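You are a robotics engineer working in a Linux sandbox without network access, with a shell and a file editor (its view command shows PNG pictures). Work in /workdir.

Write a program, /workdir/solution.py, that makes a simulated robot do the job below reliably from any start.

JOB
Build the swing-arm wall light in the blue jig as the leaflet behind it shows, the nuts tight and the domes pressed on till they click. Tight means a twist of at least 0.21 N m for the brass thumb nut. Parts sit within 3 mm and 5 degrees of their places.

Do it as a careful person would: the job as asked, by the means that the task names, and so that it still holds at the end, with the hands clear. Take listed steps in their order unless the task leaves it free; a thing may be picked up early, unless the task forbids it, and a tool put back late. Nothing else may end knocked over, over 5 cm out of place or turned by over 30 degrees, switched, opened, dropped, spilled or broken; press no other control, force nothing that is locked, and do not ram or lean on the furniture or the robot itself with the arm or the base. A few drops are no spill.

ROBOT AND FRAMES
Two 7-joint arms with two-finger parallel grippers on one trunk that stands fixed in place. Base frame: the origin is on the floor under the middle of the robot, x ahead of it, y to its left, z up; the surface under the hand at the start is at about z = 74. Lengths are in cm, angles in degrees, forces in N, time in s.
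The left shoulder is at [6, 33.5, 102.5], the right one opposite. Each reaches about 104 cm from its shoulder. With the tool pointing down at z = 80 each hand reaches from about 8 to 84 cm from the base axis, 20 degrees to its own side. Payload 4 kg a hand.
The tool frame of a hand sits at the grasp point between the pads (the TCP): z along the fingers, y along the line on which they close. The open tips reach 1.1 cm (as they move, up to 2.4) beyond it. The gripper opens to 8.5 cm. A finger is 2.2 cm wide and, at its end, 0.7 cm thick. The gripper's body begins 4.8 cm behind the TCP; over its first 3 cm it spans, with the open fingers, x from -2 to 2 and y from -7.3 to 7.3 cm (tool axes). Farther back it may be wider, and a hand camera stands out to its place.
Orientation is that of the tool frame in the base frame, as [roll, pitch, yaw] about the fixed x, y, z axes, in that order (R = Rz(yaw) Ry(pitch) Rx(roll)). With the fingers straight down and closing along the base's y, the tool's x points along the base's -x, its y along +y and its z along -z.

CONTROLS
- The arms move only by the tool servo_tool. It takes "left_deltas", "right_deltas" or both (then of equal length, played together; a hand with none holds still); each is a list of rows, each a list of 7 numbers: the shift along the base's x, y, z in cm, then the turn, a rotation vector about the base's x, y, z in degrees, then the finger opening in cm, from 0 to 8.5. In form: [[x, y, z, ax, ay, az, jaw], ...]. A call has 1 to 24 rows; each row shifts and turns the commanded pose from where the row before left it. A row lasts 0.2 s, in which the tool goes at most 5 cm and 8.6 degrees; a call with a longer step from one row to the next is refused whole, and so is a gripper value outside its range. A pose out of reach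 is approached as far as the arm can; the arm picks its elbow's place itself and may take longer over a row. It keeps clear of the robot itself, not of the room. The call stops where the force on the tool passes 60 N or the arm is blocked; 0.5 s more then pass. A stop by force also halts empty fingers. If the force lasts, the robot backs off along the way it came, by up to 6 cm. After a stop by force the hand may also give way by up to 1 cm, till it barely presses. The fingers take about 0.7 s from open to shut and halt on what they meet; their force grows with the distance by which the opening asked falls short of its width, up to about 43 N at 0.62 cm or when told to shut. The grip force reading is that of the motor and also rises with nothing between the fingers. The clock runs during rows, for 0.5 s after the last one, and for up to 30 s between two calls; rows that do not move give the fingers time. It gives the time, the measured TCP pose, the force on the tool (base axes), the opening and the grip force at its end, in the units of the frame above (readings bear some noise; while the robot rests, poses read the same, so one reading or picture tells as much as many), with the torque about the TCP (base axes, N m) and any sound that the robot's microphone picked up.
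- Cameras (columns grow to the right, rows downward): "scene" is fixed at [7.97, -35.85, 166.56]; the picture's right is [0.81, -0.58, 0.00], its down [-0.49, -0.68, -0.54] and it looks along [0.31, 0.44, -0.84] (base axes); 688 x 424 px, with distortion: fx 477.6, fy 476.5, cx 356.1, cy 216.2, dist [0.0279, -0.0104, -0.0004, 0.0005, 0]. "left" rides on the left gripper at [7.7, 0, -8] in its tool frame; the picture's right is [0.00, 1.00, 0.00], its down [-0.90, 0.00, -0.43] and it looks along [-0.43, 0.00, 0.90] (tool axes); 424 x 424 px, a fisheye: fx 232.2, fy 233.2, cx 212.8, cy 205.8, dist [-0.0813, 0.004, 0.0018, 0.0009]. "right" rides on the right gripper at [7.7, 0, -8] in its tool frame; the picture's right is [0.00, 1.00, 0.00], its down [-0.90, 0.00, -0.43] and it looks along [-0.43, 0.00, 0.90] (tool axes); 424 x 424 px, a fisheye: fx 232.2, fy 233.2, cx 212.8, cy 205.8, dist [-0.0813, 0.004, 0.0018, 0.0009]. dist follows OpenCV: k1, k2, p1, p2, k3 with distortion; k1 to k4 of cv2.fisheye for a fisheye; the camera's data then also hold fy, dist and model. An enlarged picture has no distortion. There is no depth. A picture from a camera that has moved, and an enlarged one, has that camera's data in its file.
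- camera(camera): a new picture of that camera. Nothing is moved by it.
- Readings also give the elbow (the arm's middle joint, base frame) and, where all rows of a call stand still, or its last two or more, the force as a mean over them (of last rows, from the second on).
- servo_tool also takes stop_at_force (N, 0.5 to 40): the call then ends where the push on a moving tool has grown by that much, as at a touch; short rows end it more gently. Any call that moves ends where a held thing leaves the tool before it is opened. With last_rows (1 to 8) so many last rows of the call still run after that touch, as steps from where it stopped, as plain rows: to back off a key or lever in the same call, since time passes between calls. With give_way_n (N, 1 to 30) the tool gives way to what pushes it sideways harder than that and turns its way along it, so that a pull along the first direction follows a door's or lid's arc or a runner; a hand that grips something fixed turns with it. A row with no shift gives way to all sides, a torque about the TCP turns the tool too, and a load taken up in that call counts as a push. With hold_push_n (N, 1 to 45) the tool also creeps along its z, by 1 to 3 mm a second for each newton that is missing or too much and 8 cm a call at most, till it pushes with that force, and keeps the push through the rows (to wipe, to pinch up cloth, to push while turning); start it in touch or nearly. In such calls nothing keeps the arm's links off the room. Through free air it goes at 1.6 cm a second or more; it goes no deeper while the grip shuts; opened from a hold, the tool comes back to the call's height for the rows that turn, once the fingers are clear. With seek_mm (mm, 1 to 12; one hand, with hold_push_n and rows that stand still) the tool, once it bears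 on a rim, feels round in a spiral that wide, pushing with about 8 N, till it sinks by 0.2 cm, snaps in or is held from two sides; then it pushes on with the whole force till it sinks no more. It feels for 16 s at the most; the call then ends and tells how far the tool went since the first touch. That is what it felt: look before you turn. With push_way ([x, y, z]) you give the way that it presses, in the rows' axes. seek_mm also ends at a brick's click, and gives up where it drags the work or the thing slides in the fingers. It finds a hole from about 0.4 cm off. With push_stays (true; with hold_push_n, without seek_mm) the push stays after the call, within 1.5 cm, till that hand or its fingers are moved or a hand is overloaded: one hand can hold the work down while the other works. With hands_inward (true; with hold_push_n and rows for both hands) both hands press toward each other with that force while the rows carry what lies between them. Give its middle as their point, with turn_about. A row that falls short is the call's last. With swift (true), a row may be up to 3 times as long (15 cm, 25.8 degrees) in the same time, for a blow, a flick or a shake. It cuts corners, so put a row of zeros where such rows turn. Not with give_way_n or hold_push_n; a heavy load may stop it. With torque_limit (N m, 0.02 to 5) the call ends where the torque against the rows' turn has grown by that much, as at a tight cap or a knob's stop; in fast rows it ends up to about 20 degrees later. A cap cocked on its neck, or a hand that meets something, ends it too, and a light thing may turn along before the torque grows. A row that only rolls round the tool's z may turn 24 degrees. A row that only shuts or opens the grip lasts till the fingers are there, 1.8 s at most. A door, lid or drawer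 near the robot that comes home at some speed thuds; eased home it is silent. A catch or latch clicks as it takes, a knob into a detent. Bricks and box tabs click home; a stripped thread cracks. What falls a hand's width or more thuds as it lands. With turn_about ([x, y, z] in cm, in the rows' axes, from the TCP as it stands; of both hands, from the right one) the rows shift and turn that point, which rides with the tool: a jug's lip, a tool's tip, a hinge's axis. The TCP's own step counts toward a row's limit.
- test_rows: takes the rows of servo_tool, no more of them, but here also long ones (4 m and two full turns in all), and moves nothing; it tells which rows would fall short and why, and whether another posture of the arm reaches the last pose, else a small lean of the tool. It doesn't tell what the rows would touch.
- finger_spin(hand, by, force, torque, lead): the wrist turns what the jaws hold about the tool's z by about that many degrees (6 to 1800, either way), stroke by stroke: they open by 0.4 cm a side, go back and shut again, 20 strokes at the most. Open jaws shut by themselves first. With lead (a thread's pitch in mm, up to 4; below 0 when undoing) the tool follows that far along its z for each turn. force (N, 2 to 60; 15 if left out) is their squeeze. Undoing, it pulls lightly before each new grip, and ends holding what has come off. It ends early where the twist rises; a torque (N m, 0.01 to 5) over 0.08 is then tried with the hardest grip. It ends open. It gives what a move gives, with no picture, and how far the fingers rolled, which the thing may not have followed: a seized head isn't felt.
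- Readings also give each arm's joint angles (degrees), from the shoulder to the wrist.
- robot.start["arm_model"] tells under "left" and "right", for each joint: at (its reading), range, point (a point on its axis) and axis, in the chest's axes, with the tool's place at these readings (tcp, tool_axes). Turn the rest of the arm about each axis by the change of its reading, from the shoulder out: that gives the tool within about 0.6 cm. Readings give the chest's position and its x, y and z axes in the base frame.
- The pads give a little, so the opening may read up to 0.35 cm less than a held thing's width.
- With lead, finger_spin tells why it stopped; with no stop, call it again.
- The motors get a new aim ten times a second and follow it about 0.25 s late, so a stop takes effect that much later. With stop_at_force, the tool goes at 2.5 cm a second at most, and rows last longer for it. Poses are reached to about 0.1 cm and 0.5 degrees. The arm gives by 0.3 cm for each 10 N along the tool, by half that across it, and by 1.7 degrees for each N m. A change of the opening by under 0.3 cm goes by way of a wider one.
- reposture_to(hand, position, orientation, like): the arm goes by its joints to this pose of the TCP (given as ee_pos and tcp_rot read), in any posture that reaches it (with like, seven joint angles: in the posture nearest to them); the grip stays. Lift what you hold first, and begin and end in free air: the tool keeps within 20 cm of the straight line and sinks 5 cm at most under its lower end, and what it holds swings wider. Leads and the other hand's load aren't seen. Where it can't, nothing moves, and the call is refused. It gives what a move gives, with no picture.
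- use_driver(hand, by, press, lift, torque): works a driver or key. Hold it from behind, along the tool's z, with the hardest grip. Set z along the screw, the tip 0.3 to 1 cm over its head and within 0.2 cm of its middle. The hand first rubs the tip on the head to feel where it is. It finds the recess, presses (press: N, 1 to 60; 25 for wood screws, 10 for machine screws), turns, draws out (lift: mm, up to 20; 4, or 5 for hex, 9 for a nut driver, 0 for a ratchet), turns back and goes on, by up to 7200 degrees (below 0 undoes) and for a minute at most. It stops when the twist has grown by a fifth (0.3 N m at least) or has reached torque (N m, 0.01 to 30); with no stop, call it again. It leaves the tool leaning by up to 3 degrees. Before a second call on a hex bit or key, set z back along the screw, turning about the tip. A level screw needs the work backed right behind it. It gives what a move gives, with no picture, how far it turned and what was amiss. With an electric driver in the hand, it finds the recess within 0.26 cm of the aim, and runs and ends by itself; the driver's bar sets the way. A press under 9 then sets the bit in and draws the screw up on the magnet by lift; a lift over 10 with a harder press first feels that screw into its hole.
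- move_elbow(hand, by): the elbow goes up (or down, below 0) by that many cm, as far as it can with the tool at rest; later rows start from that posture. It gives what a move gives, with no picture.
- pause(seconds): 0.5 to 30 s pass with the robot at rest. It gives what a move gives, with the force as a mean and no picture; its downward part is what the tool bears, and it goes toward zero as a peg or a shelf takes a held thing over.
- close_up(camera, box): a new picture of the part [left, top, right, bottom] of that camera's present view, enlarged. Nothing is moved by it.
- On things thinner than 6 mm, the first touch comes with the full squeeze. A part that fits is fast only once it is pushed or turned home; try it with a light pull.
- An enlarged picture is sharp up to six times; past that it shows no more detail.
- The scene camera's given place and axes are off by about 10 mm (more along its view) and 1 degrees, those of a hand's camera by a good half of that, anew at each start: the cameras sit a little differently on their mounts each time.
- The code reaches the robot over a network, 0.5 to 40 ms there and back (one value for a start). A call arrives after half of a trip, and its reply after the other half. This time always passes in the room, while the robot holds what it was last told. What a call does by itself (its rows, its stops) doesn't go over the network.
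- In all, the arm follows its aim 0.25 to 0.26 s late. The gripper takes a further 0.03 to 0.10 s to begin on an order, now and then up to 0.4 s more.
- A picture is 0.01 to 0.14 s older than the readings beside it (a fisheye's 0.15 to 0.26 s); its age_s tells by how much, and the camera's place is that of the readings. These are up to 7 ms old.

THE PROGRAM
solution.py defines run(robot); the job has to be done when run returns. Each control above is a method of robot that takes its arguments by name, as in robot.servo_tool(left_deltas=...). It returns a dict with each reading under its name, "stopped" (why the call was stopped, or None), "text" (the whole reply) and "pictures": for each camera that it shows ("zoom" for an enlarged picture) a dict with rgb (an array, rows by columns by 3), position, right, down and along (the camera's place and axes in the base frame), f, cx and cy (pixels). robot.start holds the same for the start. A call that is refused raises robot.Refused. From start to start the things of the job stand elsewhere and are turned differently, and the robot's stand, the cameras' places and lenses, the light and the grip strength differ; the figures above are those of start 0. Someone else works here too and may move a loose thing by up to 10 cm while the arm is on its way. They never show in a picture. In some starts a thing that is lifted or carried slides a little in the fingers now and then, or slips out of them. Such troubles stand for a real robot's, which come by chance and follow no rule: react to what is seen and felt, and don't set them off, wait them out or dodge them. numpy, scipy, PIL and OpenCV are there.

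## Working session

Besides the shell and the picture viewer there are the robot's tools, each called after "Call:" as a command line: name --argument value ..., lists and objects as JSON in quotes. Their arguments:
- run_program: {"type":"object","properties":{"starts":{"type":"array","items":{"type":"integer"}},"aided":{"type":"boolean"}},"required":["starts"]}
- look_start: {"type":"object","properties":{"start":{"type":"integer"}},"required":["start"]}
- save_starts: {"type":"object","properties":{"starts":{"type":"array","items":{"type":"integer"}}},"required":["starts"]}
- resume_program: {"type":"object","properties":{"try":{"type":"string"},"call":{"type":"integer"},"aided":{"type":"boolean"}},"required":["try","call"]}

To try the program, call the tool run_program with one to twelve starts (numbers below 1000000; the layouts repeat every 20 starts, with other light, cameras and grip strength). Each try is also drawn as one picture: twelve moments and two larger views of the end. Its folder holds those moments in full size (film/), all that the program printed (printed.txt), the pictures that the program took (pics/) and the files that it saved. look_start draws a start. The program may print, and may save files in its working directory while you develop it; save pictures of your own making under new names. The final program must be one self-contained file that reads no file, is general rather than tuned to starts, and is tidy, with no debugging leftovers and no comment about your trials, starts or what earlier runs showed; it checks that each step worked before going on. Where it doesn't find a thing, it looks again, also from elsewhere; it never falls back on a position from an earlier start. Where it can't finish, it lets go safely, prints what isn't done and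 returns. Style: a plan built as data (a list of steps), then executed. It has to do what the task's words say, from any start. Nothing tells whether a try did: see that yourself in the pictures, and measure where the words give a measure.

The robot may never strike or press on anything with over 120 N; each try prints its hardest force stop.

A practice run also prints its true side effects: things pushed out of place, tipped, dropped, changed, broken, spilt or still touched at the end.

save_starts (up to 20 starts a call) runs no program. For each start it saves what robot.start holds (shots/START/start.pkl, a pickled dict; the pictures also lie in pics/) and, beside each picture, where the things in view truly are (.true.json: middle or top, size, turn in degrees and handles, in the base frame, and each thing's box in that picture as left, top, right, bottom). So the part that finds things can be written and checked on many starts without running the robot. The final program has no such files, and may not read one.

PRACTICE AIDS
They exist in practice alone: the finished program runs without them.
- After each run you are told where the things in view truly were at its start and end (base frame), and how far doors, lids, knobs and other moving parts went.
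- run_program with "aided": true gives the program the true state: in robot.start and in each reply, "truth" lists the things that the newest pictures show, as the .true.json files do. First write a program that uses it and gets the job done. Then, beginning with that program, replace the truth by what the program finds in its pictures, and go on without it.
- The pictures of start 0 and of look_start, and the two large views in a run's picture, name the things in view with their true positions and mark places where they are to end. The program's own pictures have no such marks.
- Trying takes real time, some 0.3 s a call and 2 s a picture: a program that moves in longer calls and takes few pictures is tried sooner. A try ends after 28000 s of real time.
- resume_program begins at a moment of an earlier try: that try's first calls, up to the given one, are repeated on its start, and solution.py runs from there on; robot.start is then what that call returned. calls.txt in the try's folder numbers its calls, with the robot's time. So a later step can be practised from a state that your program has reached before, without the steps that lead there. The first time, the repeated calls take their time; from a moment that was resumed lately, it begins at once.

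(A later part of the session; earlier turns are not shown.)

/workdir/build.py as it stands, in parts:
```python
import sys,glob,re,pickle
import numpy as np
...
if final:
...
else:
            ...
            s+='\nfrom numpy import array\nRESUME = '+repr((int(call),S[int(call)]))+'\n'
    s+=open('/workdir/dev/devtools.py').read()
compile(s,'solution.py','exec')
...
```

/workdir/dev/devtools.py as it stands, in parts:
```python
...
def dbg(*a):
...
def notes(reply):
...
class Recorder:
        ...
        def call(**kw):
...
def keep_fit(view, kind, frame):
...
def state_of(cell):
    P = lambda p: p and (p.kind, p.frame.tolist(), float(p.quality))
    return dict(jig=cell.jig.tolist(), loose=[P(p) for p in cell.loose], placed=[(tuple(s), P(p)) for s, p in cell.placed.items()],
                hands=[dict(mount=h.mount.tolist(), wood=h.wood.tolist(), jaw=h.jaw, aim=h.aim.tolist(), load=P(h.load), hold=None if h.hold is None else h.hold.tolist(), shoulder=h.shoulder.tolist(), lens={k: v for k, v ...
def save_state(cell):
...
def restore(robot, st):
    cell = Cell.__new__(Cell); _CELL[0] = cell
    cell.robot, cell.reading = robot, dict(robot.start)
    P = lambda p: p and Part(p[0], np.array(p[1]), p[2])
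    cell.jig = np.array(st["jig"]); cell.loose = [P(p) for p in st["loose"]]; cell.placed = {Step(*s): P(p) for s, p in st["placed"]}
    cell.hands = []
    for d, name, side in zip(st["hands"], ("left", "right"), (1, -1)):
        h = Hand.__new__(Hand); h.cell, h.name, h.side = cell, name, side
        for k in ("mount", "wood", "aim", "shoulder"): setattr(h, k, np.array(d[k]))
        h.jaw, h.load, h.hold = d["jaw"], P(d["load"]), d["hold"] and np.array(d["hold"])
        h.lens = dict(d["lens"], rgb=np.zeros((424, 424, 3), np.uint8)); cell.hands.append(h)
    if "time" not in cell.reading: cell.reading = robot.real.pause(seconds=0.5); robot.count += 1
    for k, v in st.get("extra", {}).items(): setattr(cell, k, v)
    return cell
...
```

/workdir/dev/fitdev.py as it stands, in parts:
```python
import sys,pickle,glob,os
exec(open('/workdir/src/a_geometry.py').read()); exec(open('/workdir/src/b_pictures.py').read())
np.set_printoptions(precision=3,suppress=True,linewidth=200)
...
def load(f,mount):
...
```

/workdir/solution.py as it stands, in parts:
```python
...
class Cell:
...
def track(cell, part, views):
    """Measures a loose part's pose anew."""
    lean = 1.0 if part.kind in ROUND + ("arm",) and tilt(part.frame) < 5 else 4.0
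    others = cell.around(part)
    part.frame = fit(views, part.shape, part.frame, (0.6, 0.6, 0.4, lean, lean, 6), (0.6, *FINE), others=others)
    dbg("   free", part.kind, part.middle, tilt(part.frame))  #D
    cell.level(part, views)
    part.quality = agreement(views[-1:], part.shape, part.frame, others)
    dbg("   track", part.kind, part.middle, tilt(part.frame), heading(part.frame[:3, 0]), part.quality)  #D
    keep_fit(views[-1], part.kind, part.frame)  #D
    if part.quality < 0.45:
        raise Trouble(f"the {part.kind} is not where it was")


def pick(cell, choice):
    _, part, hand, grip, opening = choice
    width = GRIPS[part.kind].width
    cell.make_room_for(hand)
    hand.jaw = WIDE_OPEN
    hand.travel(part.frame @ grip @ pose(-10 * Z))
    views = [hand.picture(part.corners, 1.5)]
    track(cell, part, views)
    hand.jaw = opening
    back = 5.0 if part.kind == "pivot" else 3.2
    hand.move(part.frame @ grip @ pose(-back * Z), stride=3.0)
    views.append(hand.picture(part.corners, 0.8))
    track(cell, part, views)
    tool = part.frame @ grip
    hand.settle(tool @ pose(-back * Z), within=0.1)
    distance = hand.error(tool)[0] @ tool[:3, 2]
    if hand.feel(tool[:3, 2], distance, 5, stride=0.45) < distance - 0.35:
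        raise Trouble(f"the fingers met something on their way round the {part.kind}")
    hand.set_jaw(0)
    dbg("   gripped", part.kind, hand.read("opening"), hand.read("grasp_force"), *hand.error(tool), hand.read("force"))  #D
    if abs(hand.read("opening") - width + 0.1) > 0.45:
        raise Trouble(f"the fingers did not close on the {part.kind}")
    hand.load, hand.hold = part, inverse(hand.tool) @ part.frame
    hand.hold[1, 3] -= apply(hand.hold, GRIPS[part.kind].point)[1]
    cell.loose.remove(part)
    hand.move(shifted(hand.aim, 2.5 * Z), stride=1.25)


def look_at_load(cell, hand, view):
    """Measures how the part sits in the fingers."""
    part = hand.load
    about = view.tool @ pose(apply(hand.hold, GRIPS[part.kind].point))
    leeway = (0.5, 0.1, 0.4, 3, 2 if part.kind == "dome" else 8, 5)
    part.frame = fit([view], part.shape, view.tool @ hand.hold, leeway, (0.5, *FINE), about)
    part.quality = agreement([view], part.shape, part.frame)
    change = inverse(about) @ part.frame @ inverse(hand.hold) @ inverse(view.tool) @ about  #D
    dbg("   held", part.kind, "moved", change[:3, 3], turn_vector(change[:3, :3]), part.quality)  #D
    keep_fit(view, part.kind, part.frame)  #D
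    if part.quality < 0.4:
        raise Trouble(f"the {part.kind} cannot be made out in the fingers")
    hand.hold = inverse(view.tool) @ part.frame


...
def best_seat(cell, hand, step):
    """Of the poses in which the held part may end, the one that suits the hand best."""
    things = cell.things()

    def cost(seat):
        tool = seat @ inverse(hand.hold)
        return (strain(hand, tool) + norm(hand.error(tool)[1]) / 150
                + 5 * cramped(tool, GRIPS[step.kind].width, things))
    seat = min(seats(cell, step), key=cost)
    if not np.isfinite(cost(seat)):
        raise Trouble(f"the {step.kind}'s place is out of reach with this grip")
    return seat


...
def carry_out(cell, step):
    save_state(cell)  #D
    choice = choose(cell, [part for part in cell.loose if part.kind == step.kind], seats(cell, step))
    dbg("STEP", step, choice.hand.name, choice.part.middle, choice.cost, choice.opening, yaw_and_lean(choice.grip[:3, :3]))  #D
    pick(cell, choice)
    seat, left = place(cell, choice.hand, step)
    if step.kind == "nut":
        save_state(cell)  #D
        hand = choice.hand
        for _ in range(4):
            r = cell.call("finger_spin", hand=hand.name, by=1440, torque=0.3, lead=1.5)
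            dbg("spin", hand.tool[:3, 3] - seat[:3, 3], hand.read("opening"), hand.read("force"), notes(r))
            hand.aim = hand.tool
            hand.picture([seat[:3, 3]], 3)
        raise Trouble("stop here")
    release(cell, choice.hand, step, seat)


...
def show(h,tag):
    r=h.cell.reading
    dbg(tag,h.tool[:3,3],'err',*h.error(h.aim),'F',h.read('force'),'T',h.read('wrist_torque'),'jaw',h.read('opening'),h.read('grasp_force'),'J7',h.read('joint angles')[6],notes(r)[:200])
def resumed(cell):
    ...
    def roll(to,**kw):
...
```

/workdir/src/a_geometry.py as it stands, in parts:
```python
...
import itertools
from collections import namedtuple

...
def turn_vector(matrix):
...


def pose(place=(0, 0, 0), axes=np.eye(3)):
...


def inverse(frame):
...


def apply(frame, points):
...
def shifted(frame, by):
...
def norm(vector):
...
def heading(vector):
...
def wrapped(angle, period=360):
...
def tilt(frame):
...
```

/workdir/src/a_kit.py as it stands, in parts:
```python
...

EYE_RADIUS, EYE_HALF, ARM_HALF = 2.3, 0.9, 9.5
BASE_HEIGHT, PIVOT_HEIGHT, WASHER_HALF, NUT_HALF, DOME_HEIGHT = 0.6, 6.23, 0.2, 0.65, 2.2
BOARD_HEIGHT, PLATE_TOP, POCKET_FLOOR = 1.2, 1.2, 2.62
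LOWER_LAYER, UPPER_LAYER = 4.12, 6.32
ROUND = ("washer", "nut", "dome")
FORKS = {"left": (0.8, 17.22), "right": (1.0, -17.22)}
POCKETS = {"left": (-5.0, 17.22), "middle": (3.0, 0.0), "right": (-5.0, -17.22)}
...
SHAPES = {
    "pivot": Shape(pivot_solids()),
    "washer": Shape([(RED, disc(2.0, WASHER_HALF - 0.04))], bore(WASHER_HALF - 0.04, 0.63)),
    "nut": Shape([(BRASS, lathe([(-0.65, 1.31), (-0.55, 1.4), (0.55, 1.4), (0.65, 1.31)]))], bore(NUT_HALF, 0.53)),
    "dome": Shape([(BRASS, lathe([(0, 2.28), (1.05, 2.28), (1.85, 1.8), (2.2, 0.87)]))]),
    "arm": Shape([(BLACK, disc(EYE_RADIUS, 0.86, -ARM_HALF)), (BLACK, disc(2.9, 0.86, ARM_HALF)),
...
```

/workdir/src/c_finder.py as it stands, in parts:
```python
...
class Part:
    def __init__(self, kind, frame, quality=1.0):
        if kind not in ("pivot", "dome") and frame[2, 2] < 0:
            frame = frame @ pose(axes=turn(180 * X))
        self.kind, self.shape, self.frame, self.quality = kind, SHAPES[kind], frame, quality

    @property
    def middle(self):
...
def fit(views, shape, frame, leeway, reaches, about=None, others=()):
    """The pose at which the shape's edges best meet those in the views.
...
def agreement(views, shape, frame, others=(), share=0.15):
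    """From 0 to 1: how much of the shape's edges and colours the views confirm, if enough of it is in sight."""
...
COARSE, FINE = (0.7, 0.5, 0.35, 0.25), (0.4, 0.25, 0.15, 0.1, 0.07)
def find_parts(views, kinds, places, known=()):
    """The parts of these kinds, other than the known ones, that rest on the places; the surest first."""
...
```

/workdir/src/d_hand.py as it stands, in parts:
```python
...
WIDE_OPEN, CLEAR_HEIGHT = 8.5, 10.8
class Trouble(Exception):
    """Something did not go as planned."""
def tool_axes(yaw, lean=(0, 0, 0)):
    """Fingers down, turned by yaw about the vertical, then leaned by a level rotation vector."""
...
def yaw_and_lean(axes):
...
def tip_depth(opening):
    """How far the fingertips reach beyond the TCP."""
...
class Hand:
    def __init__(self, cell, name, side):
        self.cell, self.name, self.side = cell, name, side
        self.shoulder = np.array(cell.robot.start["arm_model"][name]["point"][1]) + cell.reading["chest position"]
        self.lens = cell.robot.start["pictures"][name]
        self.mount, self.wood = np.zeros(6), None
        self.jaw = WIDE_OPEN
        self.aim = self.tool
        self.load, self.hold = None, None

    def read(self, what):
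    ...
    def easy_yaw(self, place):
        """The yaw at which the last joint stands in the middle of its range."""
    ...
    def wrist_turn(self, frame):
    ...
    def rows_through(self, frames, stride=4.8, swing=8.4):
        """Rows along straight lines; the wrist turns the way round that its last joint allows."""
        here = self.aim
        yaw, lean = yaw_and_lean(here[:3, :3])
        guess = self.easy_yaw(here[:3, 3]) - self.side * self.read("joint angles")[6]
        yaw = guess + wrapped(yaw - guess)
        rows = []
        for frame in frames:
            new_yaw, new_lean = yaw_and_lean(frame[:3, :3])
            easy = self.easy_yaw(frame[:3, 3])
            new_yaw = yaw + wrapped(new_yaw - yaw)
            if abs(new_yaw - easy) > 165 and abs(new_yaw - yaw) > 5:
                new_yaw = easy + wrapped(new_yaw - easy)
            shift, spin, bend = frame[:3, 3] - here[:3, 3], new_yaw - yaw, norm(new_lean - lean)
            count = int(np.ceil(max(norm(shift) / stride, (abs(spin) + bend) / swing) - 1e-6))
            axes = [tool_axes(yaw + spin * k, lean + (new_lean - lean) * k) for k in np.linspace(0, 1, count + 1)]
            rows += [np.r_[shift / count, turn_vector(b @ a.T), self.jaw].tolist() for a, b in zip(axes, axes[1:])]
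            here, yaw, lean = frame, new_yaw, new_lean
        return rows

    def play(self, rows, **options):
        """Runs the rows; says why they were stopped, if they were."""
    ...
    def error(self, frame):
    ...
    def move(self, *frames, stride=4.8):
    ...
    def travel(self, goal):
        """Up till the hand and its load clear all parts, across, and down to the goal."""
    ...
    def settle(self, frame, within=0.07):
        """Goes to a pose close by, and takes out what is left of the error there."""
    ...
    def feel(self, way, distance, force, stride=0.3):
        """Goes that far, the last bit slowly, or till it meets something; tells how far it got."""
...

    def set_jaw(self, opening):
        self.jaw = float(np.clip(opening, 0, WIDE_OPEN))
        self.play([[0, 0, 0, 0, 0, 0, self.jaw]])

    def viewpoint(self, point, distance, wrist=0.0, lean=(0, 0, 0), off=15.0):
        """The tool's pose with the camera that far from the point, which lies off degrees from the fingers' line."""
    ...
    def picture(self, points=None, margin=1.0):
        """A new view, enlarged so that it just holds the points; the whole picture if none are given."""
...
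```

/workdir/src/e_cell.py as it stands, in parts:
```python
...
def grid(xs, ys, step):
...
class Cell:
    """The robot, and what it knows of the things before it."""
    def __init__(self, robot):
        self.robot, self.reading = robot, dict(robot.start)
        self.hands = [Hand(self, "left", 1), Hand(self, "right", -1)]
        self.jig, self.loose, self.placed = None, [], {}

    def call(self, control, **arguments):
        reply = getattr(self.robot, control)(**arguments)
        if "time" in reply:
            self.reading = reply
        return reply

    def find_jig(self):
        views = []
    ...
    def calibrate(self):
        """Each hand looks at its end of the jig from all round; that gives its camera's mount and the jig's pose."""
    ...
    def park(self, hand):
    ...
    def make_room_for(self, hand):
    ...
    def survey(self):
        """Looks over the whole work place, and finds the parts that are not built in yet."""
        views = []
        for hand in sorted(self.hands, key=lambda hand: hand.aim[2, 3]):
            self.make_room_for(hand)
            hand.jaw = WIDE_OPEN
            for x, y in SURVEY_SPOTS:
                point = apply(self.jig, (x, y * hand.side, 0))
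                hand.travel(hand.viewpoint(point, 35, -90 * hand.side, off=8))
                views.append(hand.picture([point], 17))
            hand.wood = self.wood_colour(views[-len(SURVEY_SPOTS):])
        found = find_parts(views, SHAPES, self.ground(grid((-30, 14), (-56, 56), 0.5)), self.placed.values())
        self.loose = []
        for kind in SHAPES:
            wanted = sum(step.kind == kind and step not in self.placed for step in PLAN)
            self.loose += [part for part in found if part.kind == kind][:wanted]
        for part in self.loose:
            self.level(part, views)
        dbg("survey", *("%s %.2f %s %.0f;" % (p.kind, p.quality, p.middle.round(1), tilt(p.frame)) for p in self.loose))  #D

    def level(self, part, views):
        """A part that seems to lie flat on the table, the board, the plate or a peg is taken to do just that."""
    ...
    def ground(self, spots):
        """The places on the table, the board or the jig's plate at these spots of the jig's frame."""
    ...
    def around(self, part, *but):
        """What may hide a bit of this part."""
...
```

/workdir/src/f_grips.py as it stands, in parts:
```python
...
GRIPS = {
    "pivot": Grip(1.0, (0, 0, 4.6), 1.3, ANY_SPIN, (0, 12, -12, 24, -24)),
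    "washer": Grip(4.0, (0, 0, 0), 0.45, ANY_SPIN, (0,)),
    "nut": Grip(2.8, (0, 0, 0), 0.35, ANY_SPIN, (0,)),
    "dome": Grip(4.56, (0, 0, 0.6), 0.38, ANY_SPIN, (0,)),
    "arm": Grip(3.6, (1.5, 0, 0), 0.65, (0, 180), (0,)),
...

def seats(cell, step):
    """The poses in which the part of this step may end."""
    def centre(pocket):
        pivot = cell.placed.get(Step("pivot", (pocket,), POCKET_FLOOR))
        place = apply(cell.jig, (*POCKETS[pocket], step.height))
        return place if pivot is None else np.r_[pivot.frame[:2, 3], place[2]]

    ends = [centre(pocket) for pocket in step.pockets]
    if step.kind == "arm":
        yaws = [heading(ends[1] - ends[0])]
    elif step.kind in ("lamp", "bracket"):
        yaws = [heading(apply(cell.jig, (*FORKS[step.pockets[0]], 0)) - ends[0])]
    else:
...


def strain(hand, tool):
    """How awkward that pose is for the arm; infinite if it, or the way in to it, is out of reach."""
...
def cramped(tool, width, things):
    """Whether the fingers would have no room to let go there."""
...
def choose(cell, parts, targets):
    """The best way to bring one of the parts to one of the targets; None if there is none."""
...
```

View /workdir/view/v.png

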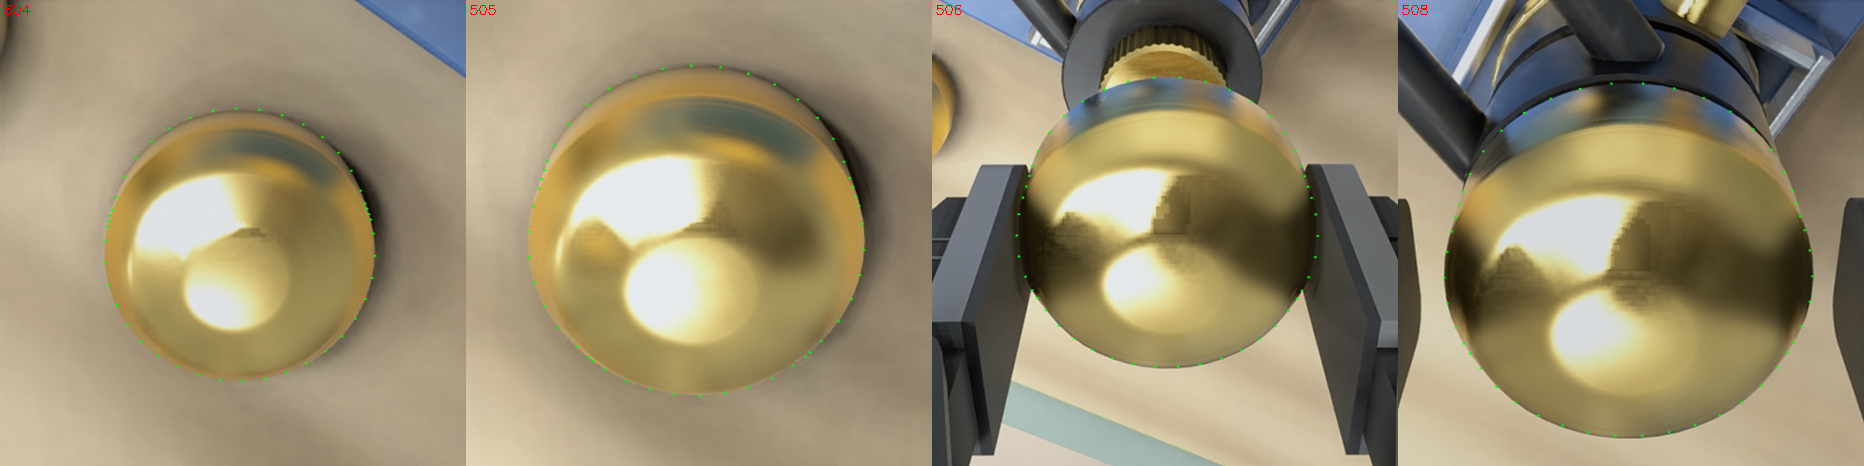

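```bash
cd /workdir; python3 - <<'E'
import re
def sub(f,a,b,n=1):
    s=open(f).read(); assert a in s,(f,a); open(f,'w').write(s.replace(a,b) if n==0 else s.replace(a,b,n))
k='src/a_kit.py'
sub(k,'''EYE_RADIUS, EYE_HALF, ARM_HALF = 2.3, 0.9, 9.5
BASE_HEIGHT, PIVOT_HEIGHT, WASHER_HALF, NUT_HALF, DOME_HEIGHT = 0.6, 6.23, 0.2, 0.65, 2.2
BOARD_HEIGHT, PLATE_TOP, POCKET_FLOOR = 1.2, 1.2, 2.62
LOWER_LAYER, UPPER_LAYER = 4.12, 6.32
''','''EYE_RADIUS, ARM_HALF, WASHER_HALF, NUT_HALF, NUT_LEAD = 2.3, 9.5, 0.2, 0.65, 0.15
BASE_HEIGHT, PIVOT_HEIGHT, DOME_HEIGHT = 0.6, 6.23, 2.2
BOARD_HEIGHT, PLATE_TOP, POCKET_FLOOR = 1.2, 1.2, 2.62
''')
sub(k,'[(0, 2.28), (1.05, 2.28), (1.85, 1.8), (2.2, 0.87)]','[(0, 2.3), (1.2, 2.3), (1.65, 2.05), (1.95, 1.6), (DOME_HEIGHT, 0.87)]')
sub('src/c_finder.py','''        self.kind, self.shape, self.frame, self.quality = kind, SHAPES[kind], frame, quality
''','''        self.kind, self.shape, self.frame, self.quality = kind, SHAPES[kind], frame, quality
        self.fast = False
''')
d='src/d_hand.py'
sub(d,"self.load, self.hold = None, None","self.load, self.hold, self.taken_at = None, None, None")
sub(d,'''    def set_jaw(self''','''    def roll(self, to, **options):
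        """Turns the upright tool till the wrist's turn is that angle; says why it was stopped, if it was."""
        by = to - self.wrist_turn(self.aim)
        count = int(np.ceil(abs(by) / 23.9))
        return self.play([[0, 0, 0, *(-by / count * self.aim[:3, 2]), self.jaw] for _ in range(count)], **options)

    def set_jaw(self''')
e='src/e_cell.py'
sub(e,'''        reply = getattr(self.robot, control)(**arguments)
''','''        try:
            reply = getattr(self.robot, control)(**arguments)
        except self.robot.Refused as why:
            raise Trouble(f"{control} was refused ({why})") from why
''')
sub(e,'''        if "time" in reply:
            self.reading = reply
''','''        if "time" in reply:
            self.reading = reply
        self.clicks += "snap" in reply["text"] or "click" in reply["text"]
        if "heard" in reply["text"]: dbg("   sound", notes(reply)[:100])  #D
''')
sub(e,"self.jig, self.loose, self.placed = None, [], {}","self.jig, self.loose, self.placed, self.clicks = None, [], {}, 0")
sub(e,'''        found = find_parts(views, SHAPES, self.ground(grid((-30, 14), (-56, 56), 0.5)), self.placed.values())
        self.loose = []
        for kind in SHAPES:
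            wanted = sum(step.kind == kind and step not in self.placed for step in PLAN)
            self.loose += [part for part in found if part.kind == kind][:wanted]
''','''        wanted = Counter(slot.kind for slot in SLOTS if slot not in self.placed)
        found = find_parts(views, wanted, self.ground(grid((-30, 14), (-56, 56), 0.5)), self.placed.values())
        self.loose = [part for kind in wanted for part in [part for part in found if part.kind == kind][:wanted[kind]]]
''')
sub('src/a_geometry.py',"import namedtuple","import Counter, namedtuple")
f='src/f_grips.py'
sub(f,'''def seats(cell, step):
    """The poses in which the part of this step may end."""''','''def seats(cell, slot):
    """The poses in which the part for this slot may end."""''')
sub(f,'cell.placed.get(Step("pivot", (pocket,), POCKET_FLOOR))','cell.placed.get(PIVOTS[pocket])')
sub(f,'step.','slot.',0)
E
cat > src/g_skills.py <<'E'


# ---------------------------------------------------------------- picking and placing

# How far above its final height a part may come to rest when it is put on.
PROUD = {"nut": 1.3, "dome": 0.9}


def track(cell, part, views):
    """Measures a loose part's pose anew."""
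    lean = 1.0 if part.kind in ROUND + ("arm",) and tilt(part.frame) < 5 else 4.0
    others = cell.around(part)
    part.frame = fit(views, part.shape, part.frame, (0.6, 0.6, 0.4, lean, lean, 6), (0.6, *FINE), others=others)
    cell.level(part, views)
    part.quality = agreement(views[-1:], part.shape, part.frame, others)
    dbg("   track", views[-1].number, part.kind, part.middle, tilt(part.frame), heading(part.frame[:3, 0]), part.quality)  #D
    keep_fit(views[-1], part.kind, part.frame)  #D
    if part.quality < 0.45:
        raise Trouble(f"the {part.kind} is not where it was")


def pick(cell, choice):
    _, part, hand, grip, opening = choice
    width = GRIPS[part.kind].width
    cell.make_room_for(hand)
    hand.jaw = WIDE_OPEN
    hand.travel(part.frame @ grip @ pose(-10 * Z))
    views = [hand.picture(part.corners, 1.5)]
    track(cell, part, views)
    hand.jaw = opening
    back = 5.0 if part.kind == "pivot" else 3.2
    hand.move(part.frame @ grip @ pose(-back * Z), stride=3.0)
    views.append(hand.picture(part.corners, 0.8))
    track(cell, part, views)
    tool = part.frame @ grip
    hand.settle(tool @ pose(-back * Z), within=0.1)
    distance = hand.error(tool)[0] @ tool[:3, 2]
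    if hand.feel(tool[:3, 2], distance, 5, stride=0.45) < distance - 0.35:
        raise Trouble(f"the fingers met something on their way round the {part.kind}")
    hand.set_jaw(0)
    dbg("   gripped", part.kind, hand.read("opening"), hand.read("grasp_force"), *hand.error(tool), hand.read("force"))  #D
    if abs(hand.read("opening") - width + 0.1) > 0.45:
        raise Trouble(f"the fingers did not close on the {part.kind}")
    hand.load, hand.hold, hand.taken_at = part, inverse(hand.tool) @ part.frame, part.frame
    hand.hold[1, 3] -= apply(hand.hold, GRIPS[part.kind].point)[1]
    cell.loose.remove(part)
    hand.move(shifted(hand.aim, 2.5 * Z), stride=1.25)


def look_at_load(hand, view):
    """Measures how the part sits in the fingers."""
    part = hand.load
    about = view.tool @ pose(apply(hand.hold, GRIPS[part.kind].point))
    leeway = (0.5, 0.1, 0.4, 3, 2 if part.kind == "dome" else 8, 5)
    part.frame = fit([view], part.shape, view.tool @ hand.hold, leeway, (0.5, *FINE), about)
    part.quality = agreement([view], part.shape, part.frame)
    change = inverse(about) @ part.frame @ inverse(hand.hold) @ inverse(view.tool) @ about  #D
    dbg("   held", view.number, part.kind, "moved", change[:3, 3], turn_vector(change[:3, :3]), part.quality)  #D
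    keep_fit(view, part.kind, part.frame)  #D
    if part.quality < 0.4:
        raise Trouble(f"the {part.kind} cannot be made out in the fingers")
    hand.hold = inverse(view.tool) @ part.frame


def look_at_pivots(cell, slot, view, load):
    """Measures anew those of the slot's pivots that show well."""
    for pivot in (cell.placed[PIVOTS[pocket]] for pocket in slot.pockets):
        others = [*cell.around(pivot), (load.shape, load.frame)]
        frame = fit([view], pivot.shape, pivot.frame, (0.1, 0.1, 0.02, 0.1, 0.1, 2), (0.2, 0.15, 0.1, 0.07),
                    pose(pivot.frame[:3, 3]), others)
        dbg("   pivot", frame[:3, 3] - pivot.frame[:3, 3], agreement([view], pivot.shape, frame, others))  #D
        keep_fit(view, "pivot", frame)  #D
        if agreement([view], pivot.shape, frame, others) > 0.35:
            pivot.frame = frame


def best_seat(cell, hand, targets):
    """Of the poses in which the held part may end, the one that suits the hand best."""
    things = cell.things()

    def cost(seat):
        tool = seat @ inverse(hand.hold)
        return (strain(hand, tool) + norm(hand.error(tool)[1]) / 150
                + 5 * cramped(tool, GRIPS[hand.load.kind].width, things))
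    seat = min(targets, key=cost)
    if not np.isfinite(cost(seat)):
        raise Trouble(f"the {hand.load.kind}'s place is out of reach with this grip")
    return seat


def lower(hand, seat, force):
    """Lowers the held part toward the seat till it bears; tells how far above the seat it is then."""
    def height():
        return (hand.tool @ hand.hold)[2, 3] - seat[2, 3]
    hand.feel(-Z, height() + 0.25, force)
    dbg("   lowered", hand.load.kind, force, "left", height(), (hand.tool @ hand.hold)[:2, 3] - seat[:2, 3], hand.read("force"))  #D
    return height()


def insert(cell, hand, slot):
    """Brings the held part down into its slot; gives the pose that it has there."""
    part, proud = hand.load, PROUD.get(slot.kind, 0.45)
    entry = POCKET_FLOOR + (BASE_HEIGHT if slot.kind == "pivot" else PIVOT_HEIGHT)
    rise = entry - slot.height - part.shape.solids[0][:, 2].min()
    tops = [apply(cell.jig, (*POCKETS[pocket], entry - 2)) for pocket in slot.pockets]
    for _ in range(3):
        hand.travel(shifted(best_seat(cell, hand, seats(cell, slot)), (rise + 3.5) * Z) @ inverse(hand.hold))
        view = hand.picture(np.vstack([apply(hand.tool @ hand.hold, part.shape.corners), tops]), 1.0)
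        look_at_load(hand, view)
        if slot.kind != "pivot":
            look_at_pivots(cell, slot, view, part)
        seat = best_seat(cell, hand, seats(cell, slot))
        hand.settle(shifted(seat, (rise + 0.6) * Z) @ inverse(hand.hold))
        for force in (6, 12):
            height = lower(hand, seat, force)
            if height < proud:
                return shifted(seat, height * Z) if slot.kind in PROUD else seat
    raise Trouble(f"the {slot.kind} does not go down into its place")


def let_go(hand):
    """Opens the fingers a little and draws them back."""
    hand.load = None
    hand.set_jaw(hand.read("opening") + 1.1)
    hand.move(shifted(hand.aim, -5.5 * hand.aim[:3, 2]), stride=2.0)


def confirm(cell, hand, slot, part):
    """Looks whether the part sits in the slot, and notes it down if so."""
    cell.placed.pop(slot, None)
    view, others = hand.picture(part.corners, 1.0), cell.around(part)
    leeway = (0.3, 0.3, 0.02, 0.1, 0.1, 3) if slot.kind == "pivot" else (0.1, 0.1, 0.3, 1, 1, 2)
    frame = fit([view], part.shape, part.frame, leeway, FINE, pose(part.frame[:3, 3]), others)
    quality = agreement([view], part.shape, frame, others)
    dbg("   confirm", view.number, slot, frame[:3, 3] - part.frame[:3, 3], frame[2, 3] - cell.jig[2, 3], turn_vector(frame[:3, :3] @ part.frame[:3, :3].T), quality)  #D
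    keep_fit(view, part.kind, frame)  #D
    height = frame[2, 3] - cell.jig[2, 3] - slot.height
    if quality > 0.45 and -0.4 < height < PROUD.get(slot.kind, 0.4) and tilt(frame) < 5:
        part.frame, cell.placed[slot] = frame, part
    return slot in cell.placed


def put_on(cell, slot):
    parts = [part for part in cell.loose if part.kind == slot.kind]
    if not parts:
        raise Trouble(f"no {slot.kind} is to be seen")
    choice = choose(cell, parts, seats(cell, slot))
    if choice is None:
        raise Trouble(f"no {slot.kind} can be gripped and brought to its place")
    part, hand = choice.part, choice.hand
    dbg("STEP", slot, hand.name, part.middle, choice.cost, choice.opening, yaw_and_lean(choice.grip[:3, :3]))  #D
    pick(cell, choice)
    clicks = cell.clicks
    part.frame = insert(cell, hand, slot)
    part.fast = slot.kind == "dome" and cell.clicks > clicks
    let_go(hand)
    if not confirm(cell, hand, slot, part):
        raise Trouble(f"the {slot.kind} is not seen in its place")


# ---------------------------------------------------------------- tightening and pressing

TIGHT, STROKE = 0.3, 155


def upright(hand, place, wrist=0.0):
    return pose(place, tool_axes(hand.easy_yaw(place) + wrist))


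def hand_for(cell, place):
    """The hand that works best, fingers down, at that place; the other one is taken out of its way."""
    hand = min(cell.hands, key=lambda hand: strain(hand, upright(hand, place)) + norm(hand.aim[:3, 3] - place) / 30)
    cell.make_room_for(hand)
    return hand


def tighten(cell, slot):
    """Runs the nut down with a light grip, which slips before the thread can suffer, then tries it for tightness."""
    nut, grip = cell.placed[slot], GRIPS["nut"]
    lowest = seats(cell, slot)[0][:3, 3] + (tip_depth(grip.width) - grip.overlap) * Z
    height = nut.frame[2, 3] - cell.jig[2, 3] - slot.height
    hand = hand_for(cell, lowest)
    hand.jaw = grip.width + 0.9
    hand.travel(upright(hand, lowest + (height + 3) * Z, hand.wrist_turn(hand.aim)))
    for _ in range(12):
        hand.roll(STROKE)
        hand.settle(upright(hand, lowest + max(height, 0) * Z, STROKE), within=0.15)
        hand.set_jaw(grip.width - 0.25)
        if hand.read("opening") < grip.width - 0.17:
            dbg("   light grip", hand.read("opening"), hand.read("grasp_force"))  #D
        stop = hand.roll(-STROKE, torque_limit=0.1)
        dbg("   stroke", height, hand.tool[:3, 3] - lowest, hand.read("opening"), hand.read("grasp_force"), hand.read("wrist_torque"), hand.read("joint angles"))  #D
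        hand.set_jaw(grip.width + 0.9)
        height -= NUT_LEAD * (STROKE - hand.wrist_turn(hand.aim)) / 360
        if stop or height < -0.2:
            hand.roll(60)
            reply = cell.call("finger_spin", hand=hand.name, by=360, torque=TIGHT, lead=10 * NUT_LEAD)
            dbg("   spin", hand.tool[:3, 3] - lowest, notes(reply))  #D
            hand.aim = hand.tool
            if "twist" in reply["text"] and "torque asked for" in reply["text"]:
                break
    else:
        raise Trouble("the nut does not come tight")
    hand.move(shifted(hand.aim, 5 * Z), stride=2.0)
    nut.frame = seats(cell, slot)[0]
    if not confirm(cell, hand, slot, nut) or nut.frame[2, 3] - cell.jig[2, 3] > slot.height + 0.3:
        raise Trouble("the nut is not seen down on the eye")
    nut.fast = True


def press(cell, slot):
    """Pushes on the dome with the shut fingertips till it clicks."""
    dome = cell.placed[slot]
    home = seats(cell, slot)[0][:3, 3] + (DOME_HEIGHT + tip_depth(0)) * Z
    hand, clicks = hand_for(cell, home), cell.clicks
    hand.travel(upright(hand, home + 4 * Z, hand.wrist_turn(hand.aim)))
    hand.set_jaw(0)
    hand.settle(upright(hand, home + 1.5 * Z, hand.wrist_turn(hand.aim)), within=0.1)
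    for force in (15, 30):
        if cell.clicks == clicks:
            hand.feel(-Z, 3.0, force, stride=0.2)
    height = hand.tool[2, 3] - home[2]
    dbg("   pressed", height, cell.clicks - clicks)  #D
    hand.move(shifted(hand.aim, 5 * Z), stride=2.0)
    hand.set_jaw(WIDE_OPEN)
    dome.frame = seats(cell, slot)[0]
    if not confirm(cell, hand, slot, dome) or (cell.clicks == clicks and abs(height) > 0.25):
        raise Trouble("the dome does not click on")
    dome.fast = True


# ---------------------------------------------------------------- after trouble


def put_down(hand, seat):
    hand.travel(shifted(seat, 2.0 * Z) @ inverse(hand.hold))
    lower(hand, seat, 5)
    let_go(hand)


def free_hands(cell):
    """Puts back what is still held, and lifts the fingers out from among the parts."""
    for hand in cell.hands:
        if hand.load is not None and hand.read("opening") > 0.25:
            put_down(hand, hand.taken_at)
        elif hand.aim[2, 3] < cell.jig[2, 3] + CLEAR_HEIGHT + 3:
            let_go(hand)
        hand.load = None


def take_stock(cell, begun, round_):
    """Looks at each begun slot that no later part covers, and then for the loose parts."""
    for slot in reversed(begun):
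        if not any(set(slot.pockets) & set(other.pockets) and other.height > slot.height or
                   (slot.kind, other.kind, other.pockets) == ("nut", "dome", slot.pockets) for other in cell.placed):
            part = cell.placed.get(slot) or Part(slot.kind, seats(cell, slot)[0])
            hand = hand_for(cell, part.middle)
            hand.jaw = WIDE_OPEN
            hand.travel(hand.viewpoint(part.middle, 16 + part.shape.radius, wrapped(70 * round_, 240)))
            confirm(cell, hand, slot, part)
    cell.survey()
E
cat > src/h_plan.py <<'E'


# ---------------------------------------------------------------- the plan, as on the leaflet

Slot = namedtuple("Slot", "kind pockets height")
Step = namedtuple("Step", "action slot")
PIVOTS = {pocket: Slot("pivot", (pocket,), POCKET_FLOOR) for pocket in ("right", "left", "middle")}
PLAN = [
    *(Step(put_on, slot) for slot in PIVOTS.values()),
    Step(put_on, Slot("arm", ("left", "middle"), 4.18)),
    Step(put_on, Slot("lamp", ("right",), 4.18)),
    *(Step(put_on, Slot("washer", (pocket,), 5.28)) for pocket in PIVOTS),
    Step(put_on, Slot("bracket", ("left",), 6.38)),
    Step(put_on, Slot("arm", ("right", "middle"), 6.38)),
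    *(Step(action, Slot("nut", (pocket,), 7.93)) for pocket in PIVOTS for action in (put_on, tighten)),
    *(Step(action, Slot("dome", (pocket,), 7.49)) for pocket in PIVOTS for action in (put_on, press)),
]
SLOTS = list(dict.fromkeys(step.slot for step in PLAN))
TRIES_PER_STEP = 5


def steps_left(cell):
    return [step for step in PLAN
            if step.slot not in cell.placed or (step.action is not put_on and not cell.placed[step.slot].fast)]


def work(cell):
    failures, unsure = Counter(), False
    while (steps := steps_left(cell)) and failures[steps[0]] < TRIES_PER_STEP:
        step = steps[0]
        save_state(cell)  #D
        try:
            if unsure:
                free_hands(cell)
                take_stock(cell, [slot for slot in SLOTS if slot in cell.placed or Step(put_on, slot) in failures],
                           failures[step])
            else:
                step.action(cell, step.slot)
            unsure = False
        except Trouble as why:
            print(f"{describe(step)}: {why}")
            dbg("TROUBLE")  #D
            failures[step] += 1
            unsure = True


def describe(step):
    return f"{step.action.__name__.replace('_', ' ')} the {step.slot.kind} ({' and '.join(step.slot.pockets)})"


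def run(robot):
    cell = Cell(robot)
    try:
        cell.find_jig()
        cell.calibrate()
        cell.survey()
        work(cell)
        free_hands(cell)
        for hand in cell.hands:
            cell.park(hand)
    except Trouble as why:
        print(why)
    for step in steps_left(cell):
        print("not done:", describe(step))
E
python3 - <<'E'
f='/workdir/dev/devtools.py'; s=open(f).read()
s=s.replace("P = lambda p: p and (p.kind, p.frame.tolist(), float(p.quality))","P = lambda p: p and (p.kind, p.frame.tolist(), float(p.quality), bool(p.fast))")
s=s.replace("    P = lambda p: p and Part(p[0], np.array(p[1]), p[2])\n","    def P(p):\n        if not p: return None\n        q = Part(p[0], np.array(p[1]), p[2]); q.fast = p[3]; return q\n    cell.clicks = 0\n")
s=s.replace("Step(*s)","Slot(*s)")
s=s.replace("h.lens = dict","h.taken_at = None; h.lens = dict")
open(f,'w').write(s)
E
python3 build.py; python3 -m pyflakes solution.py 2>&1 | head
```

```text
python3.13: No module named pyflakes
```

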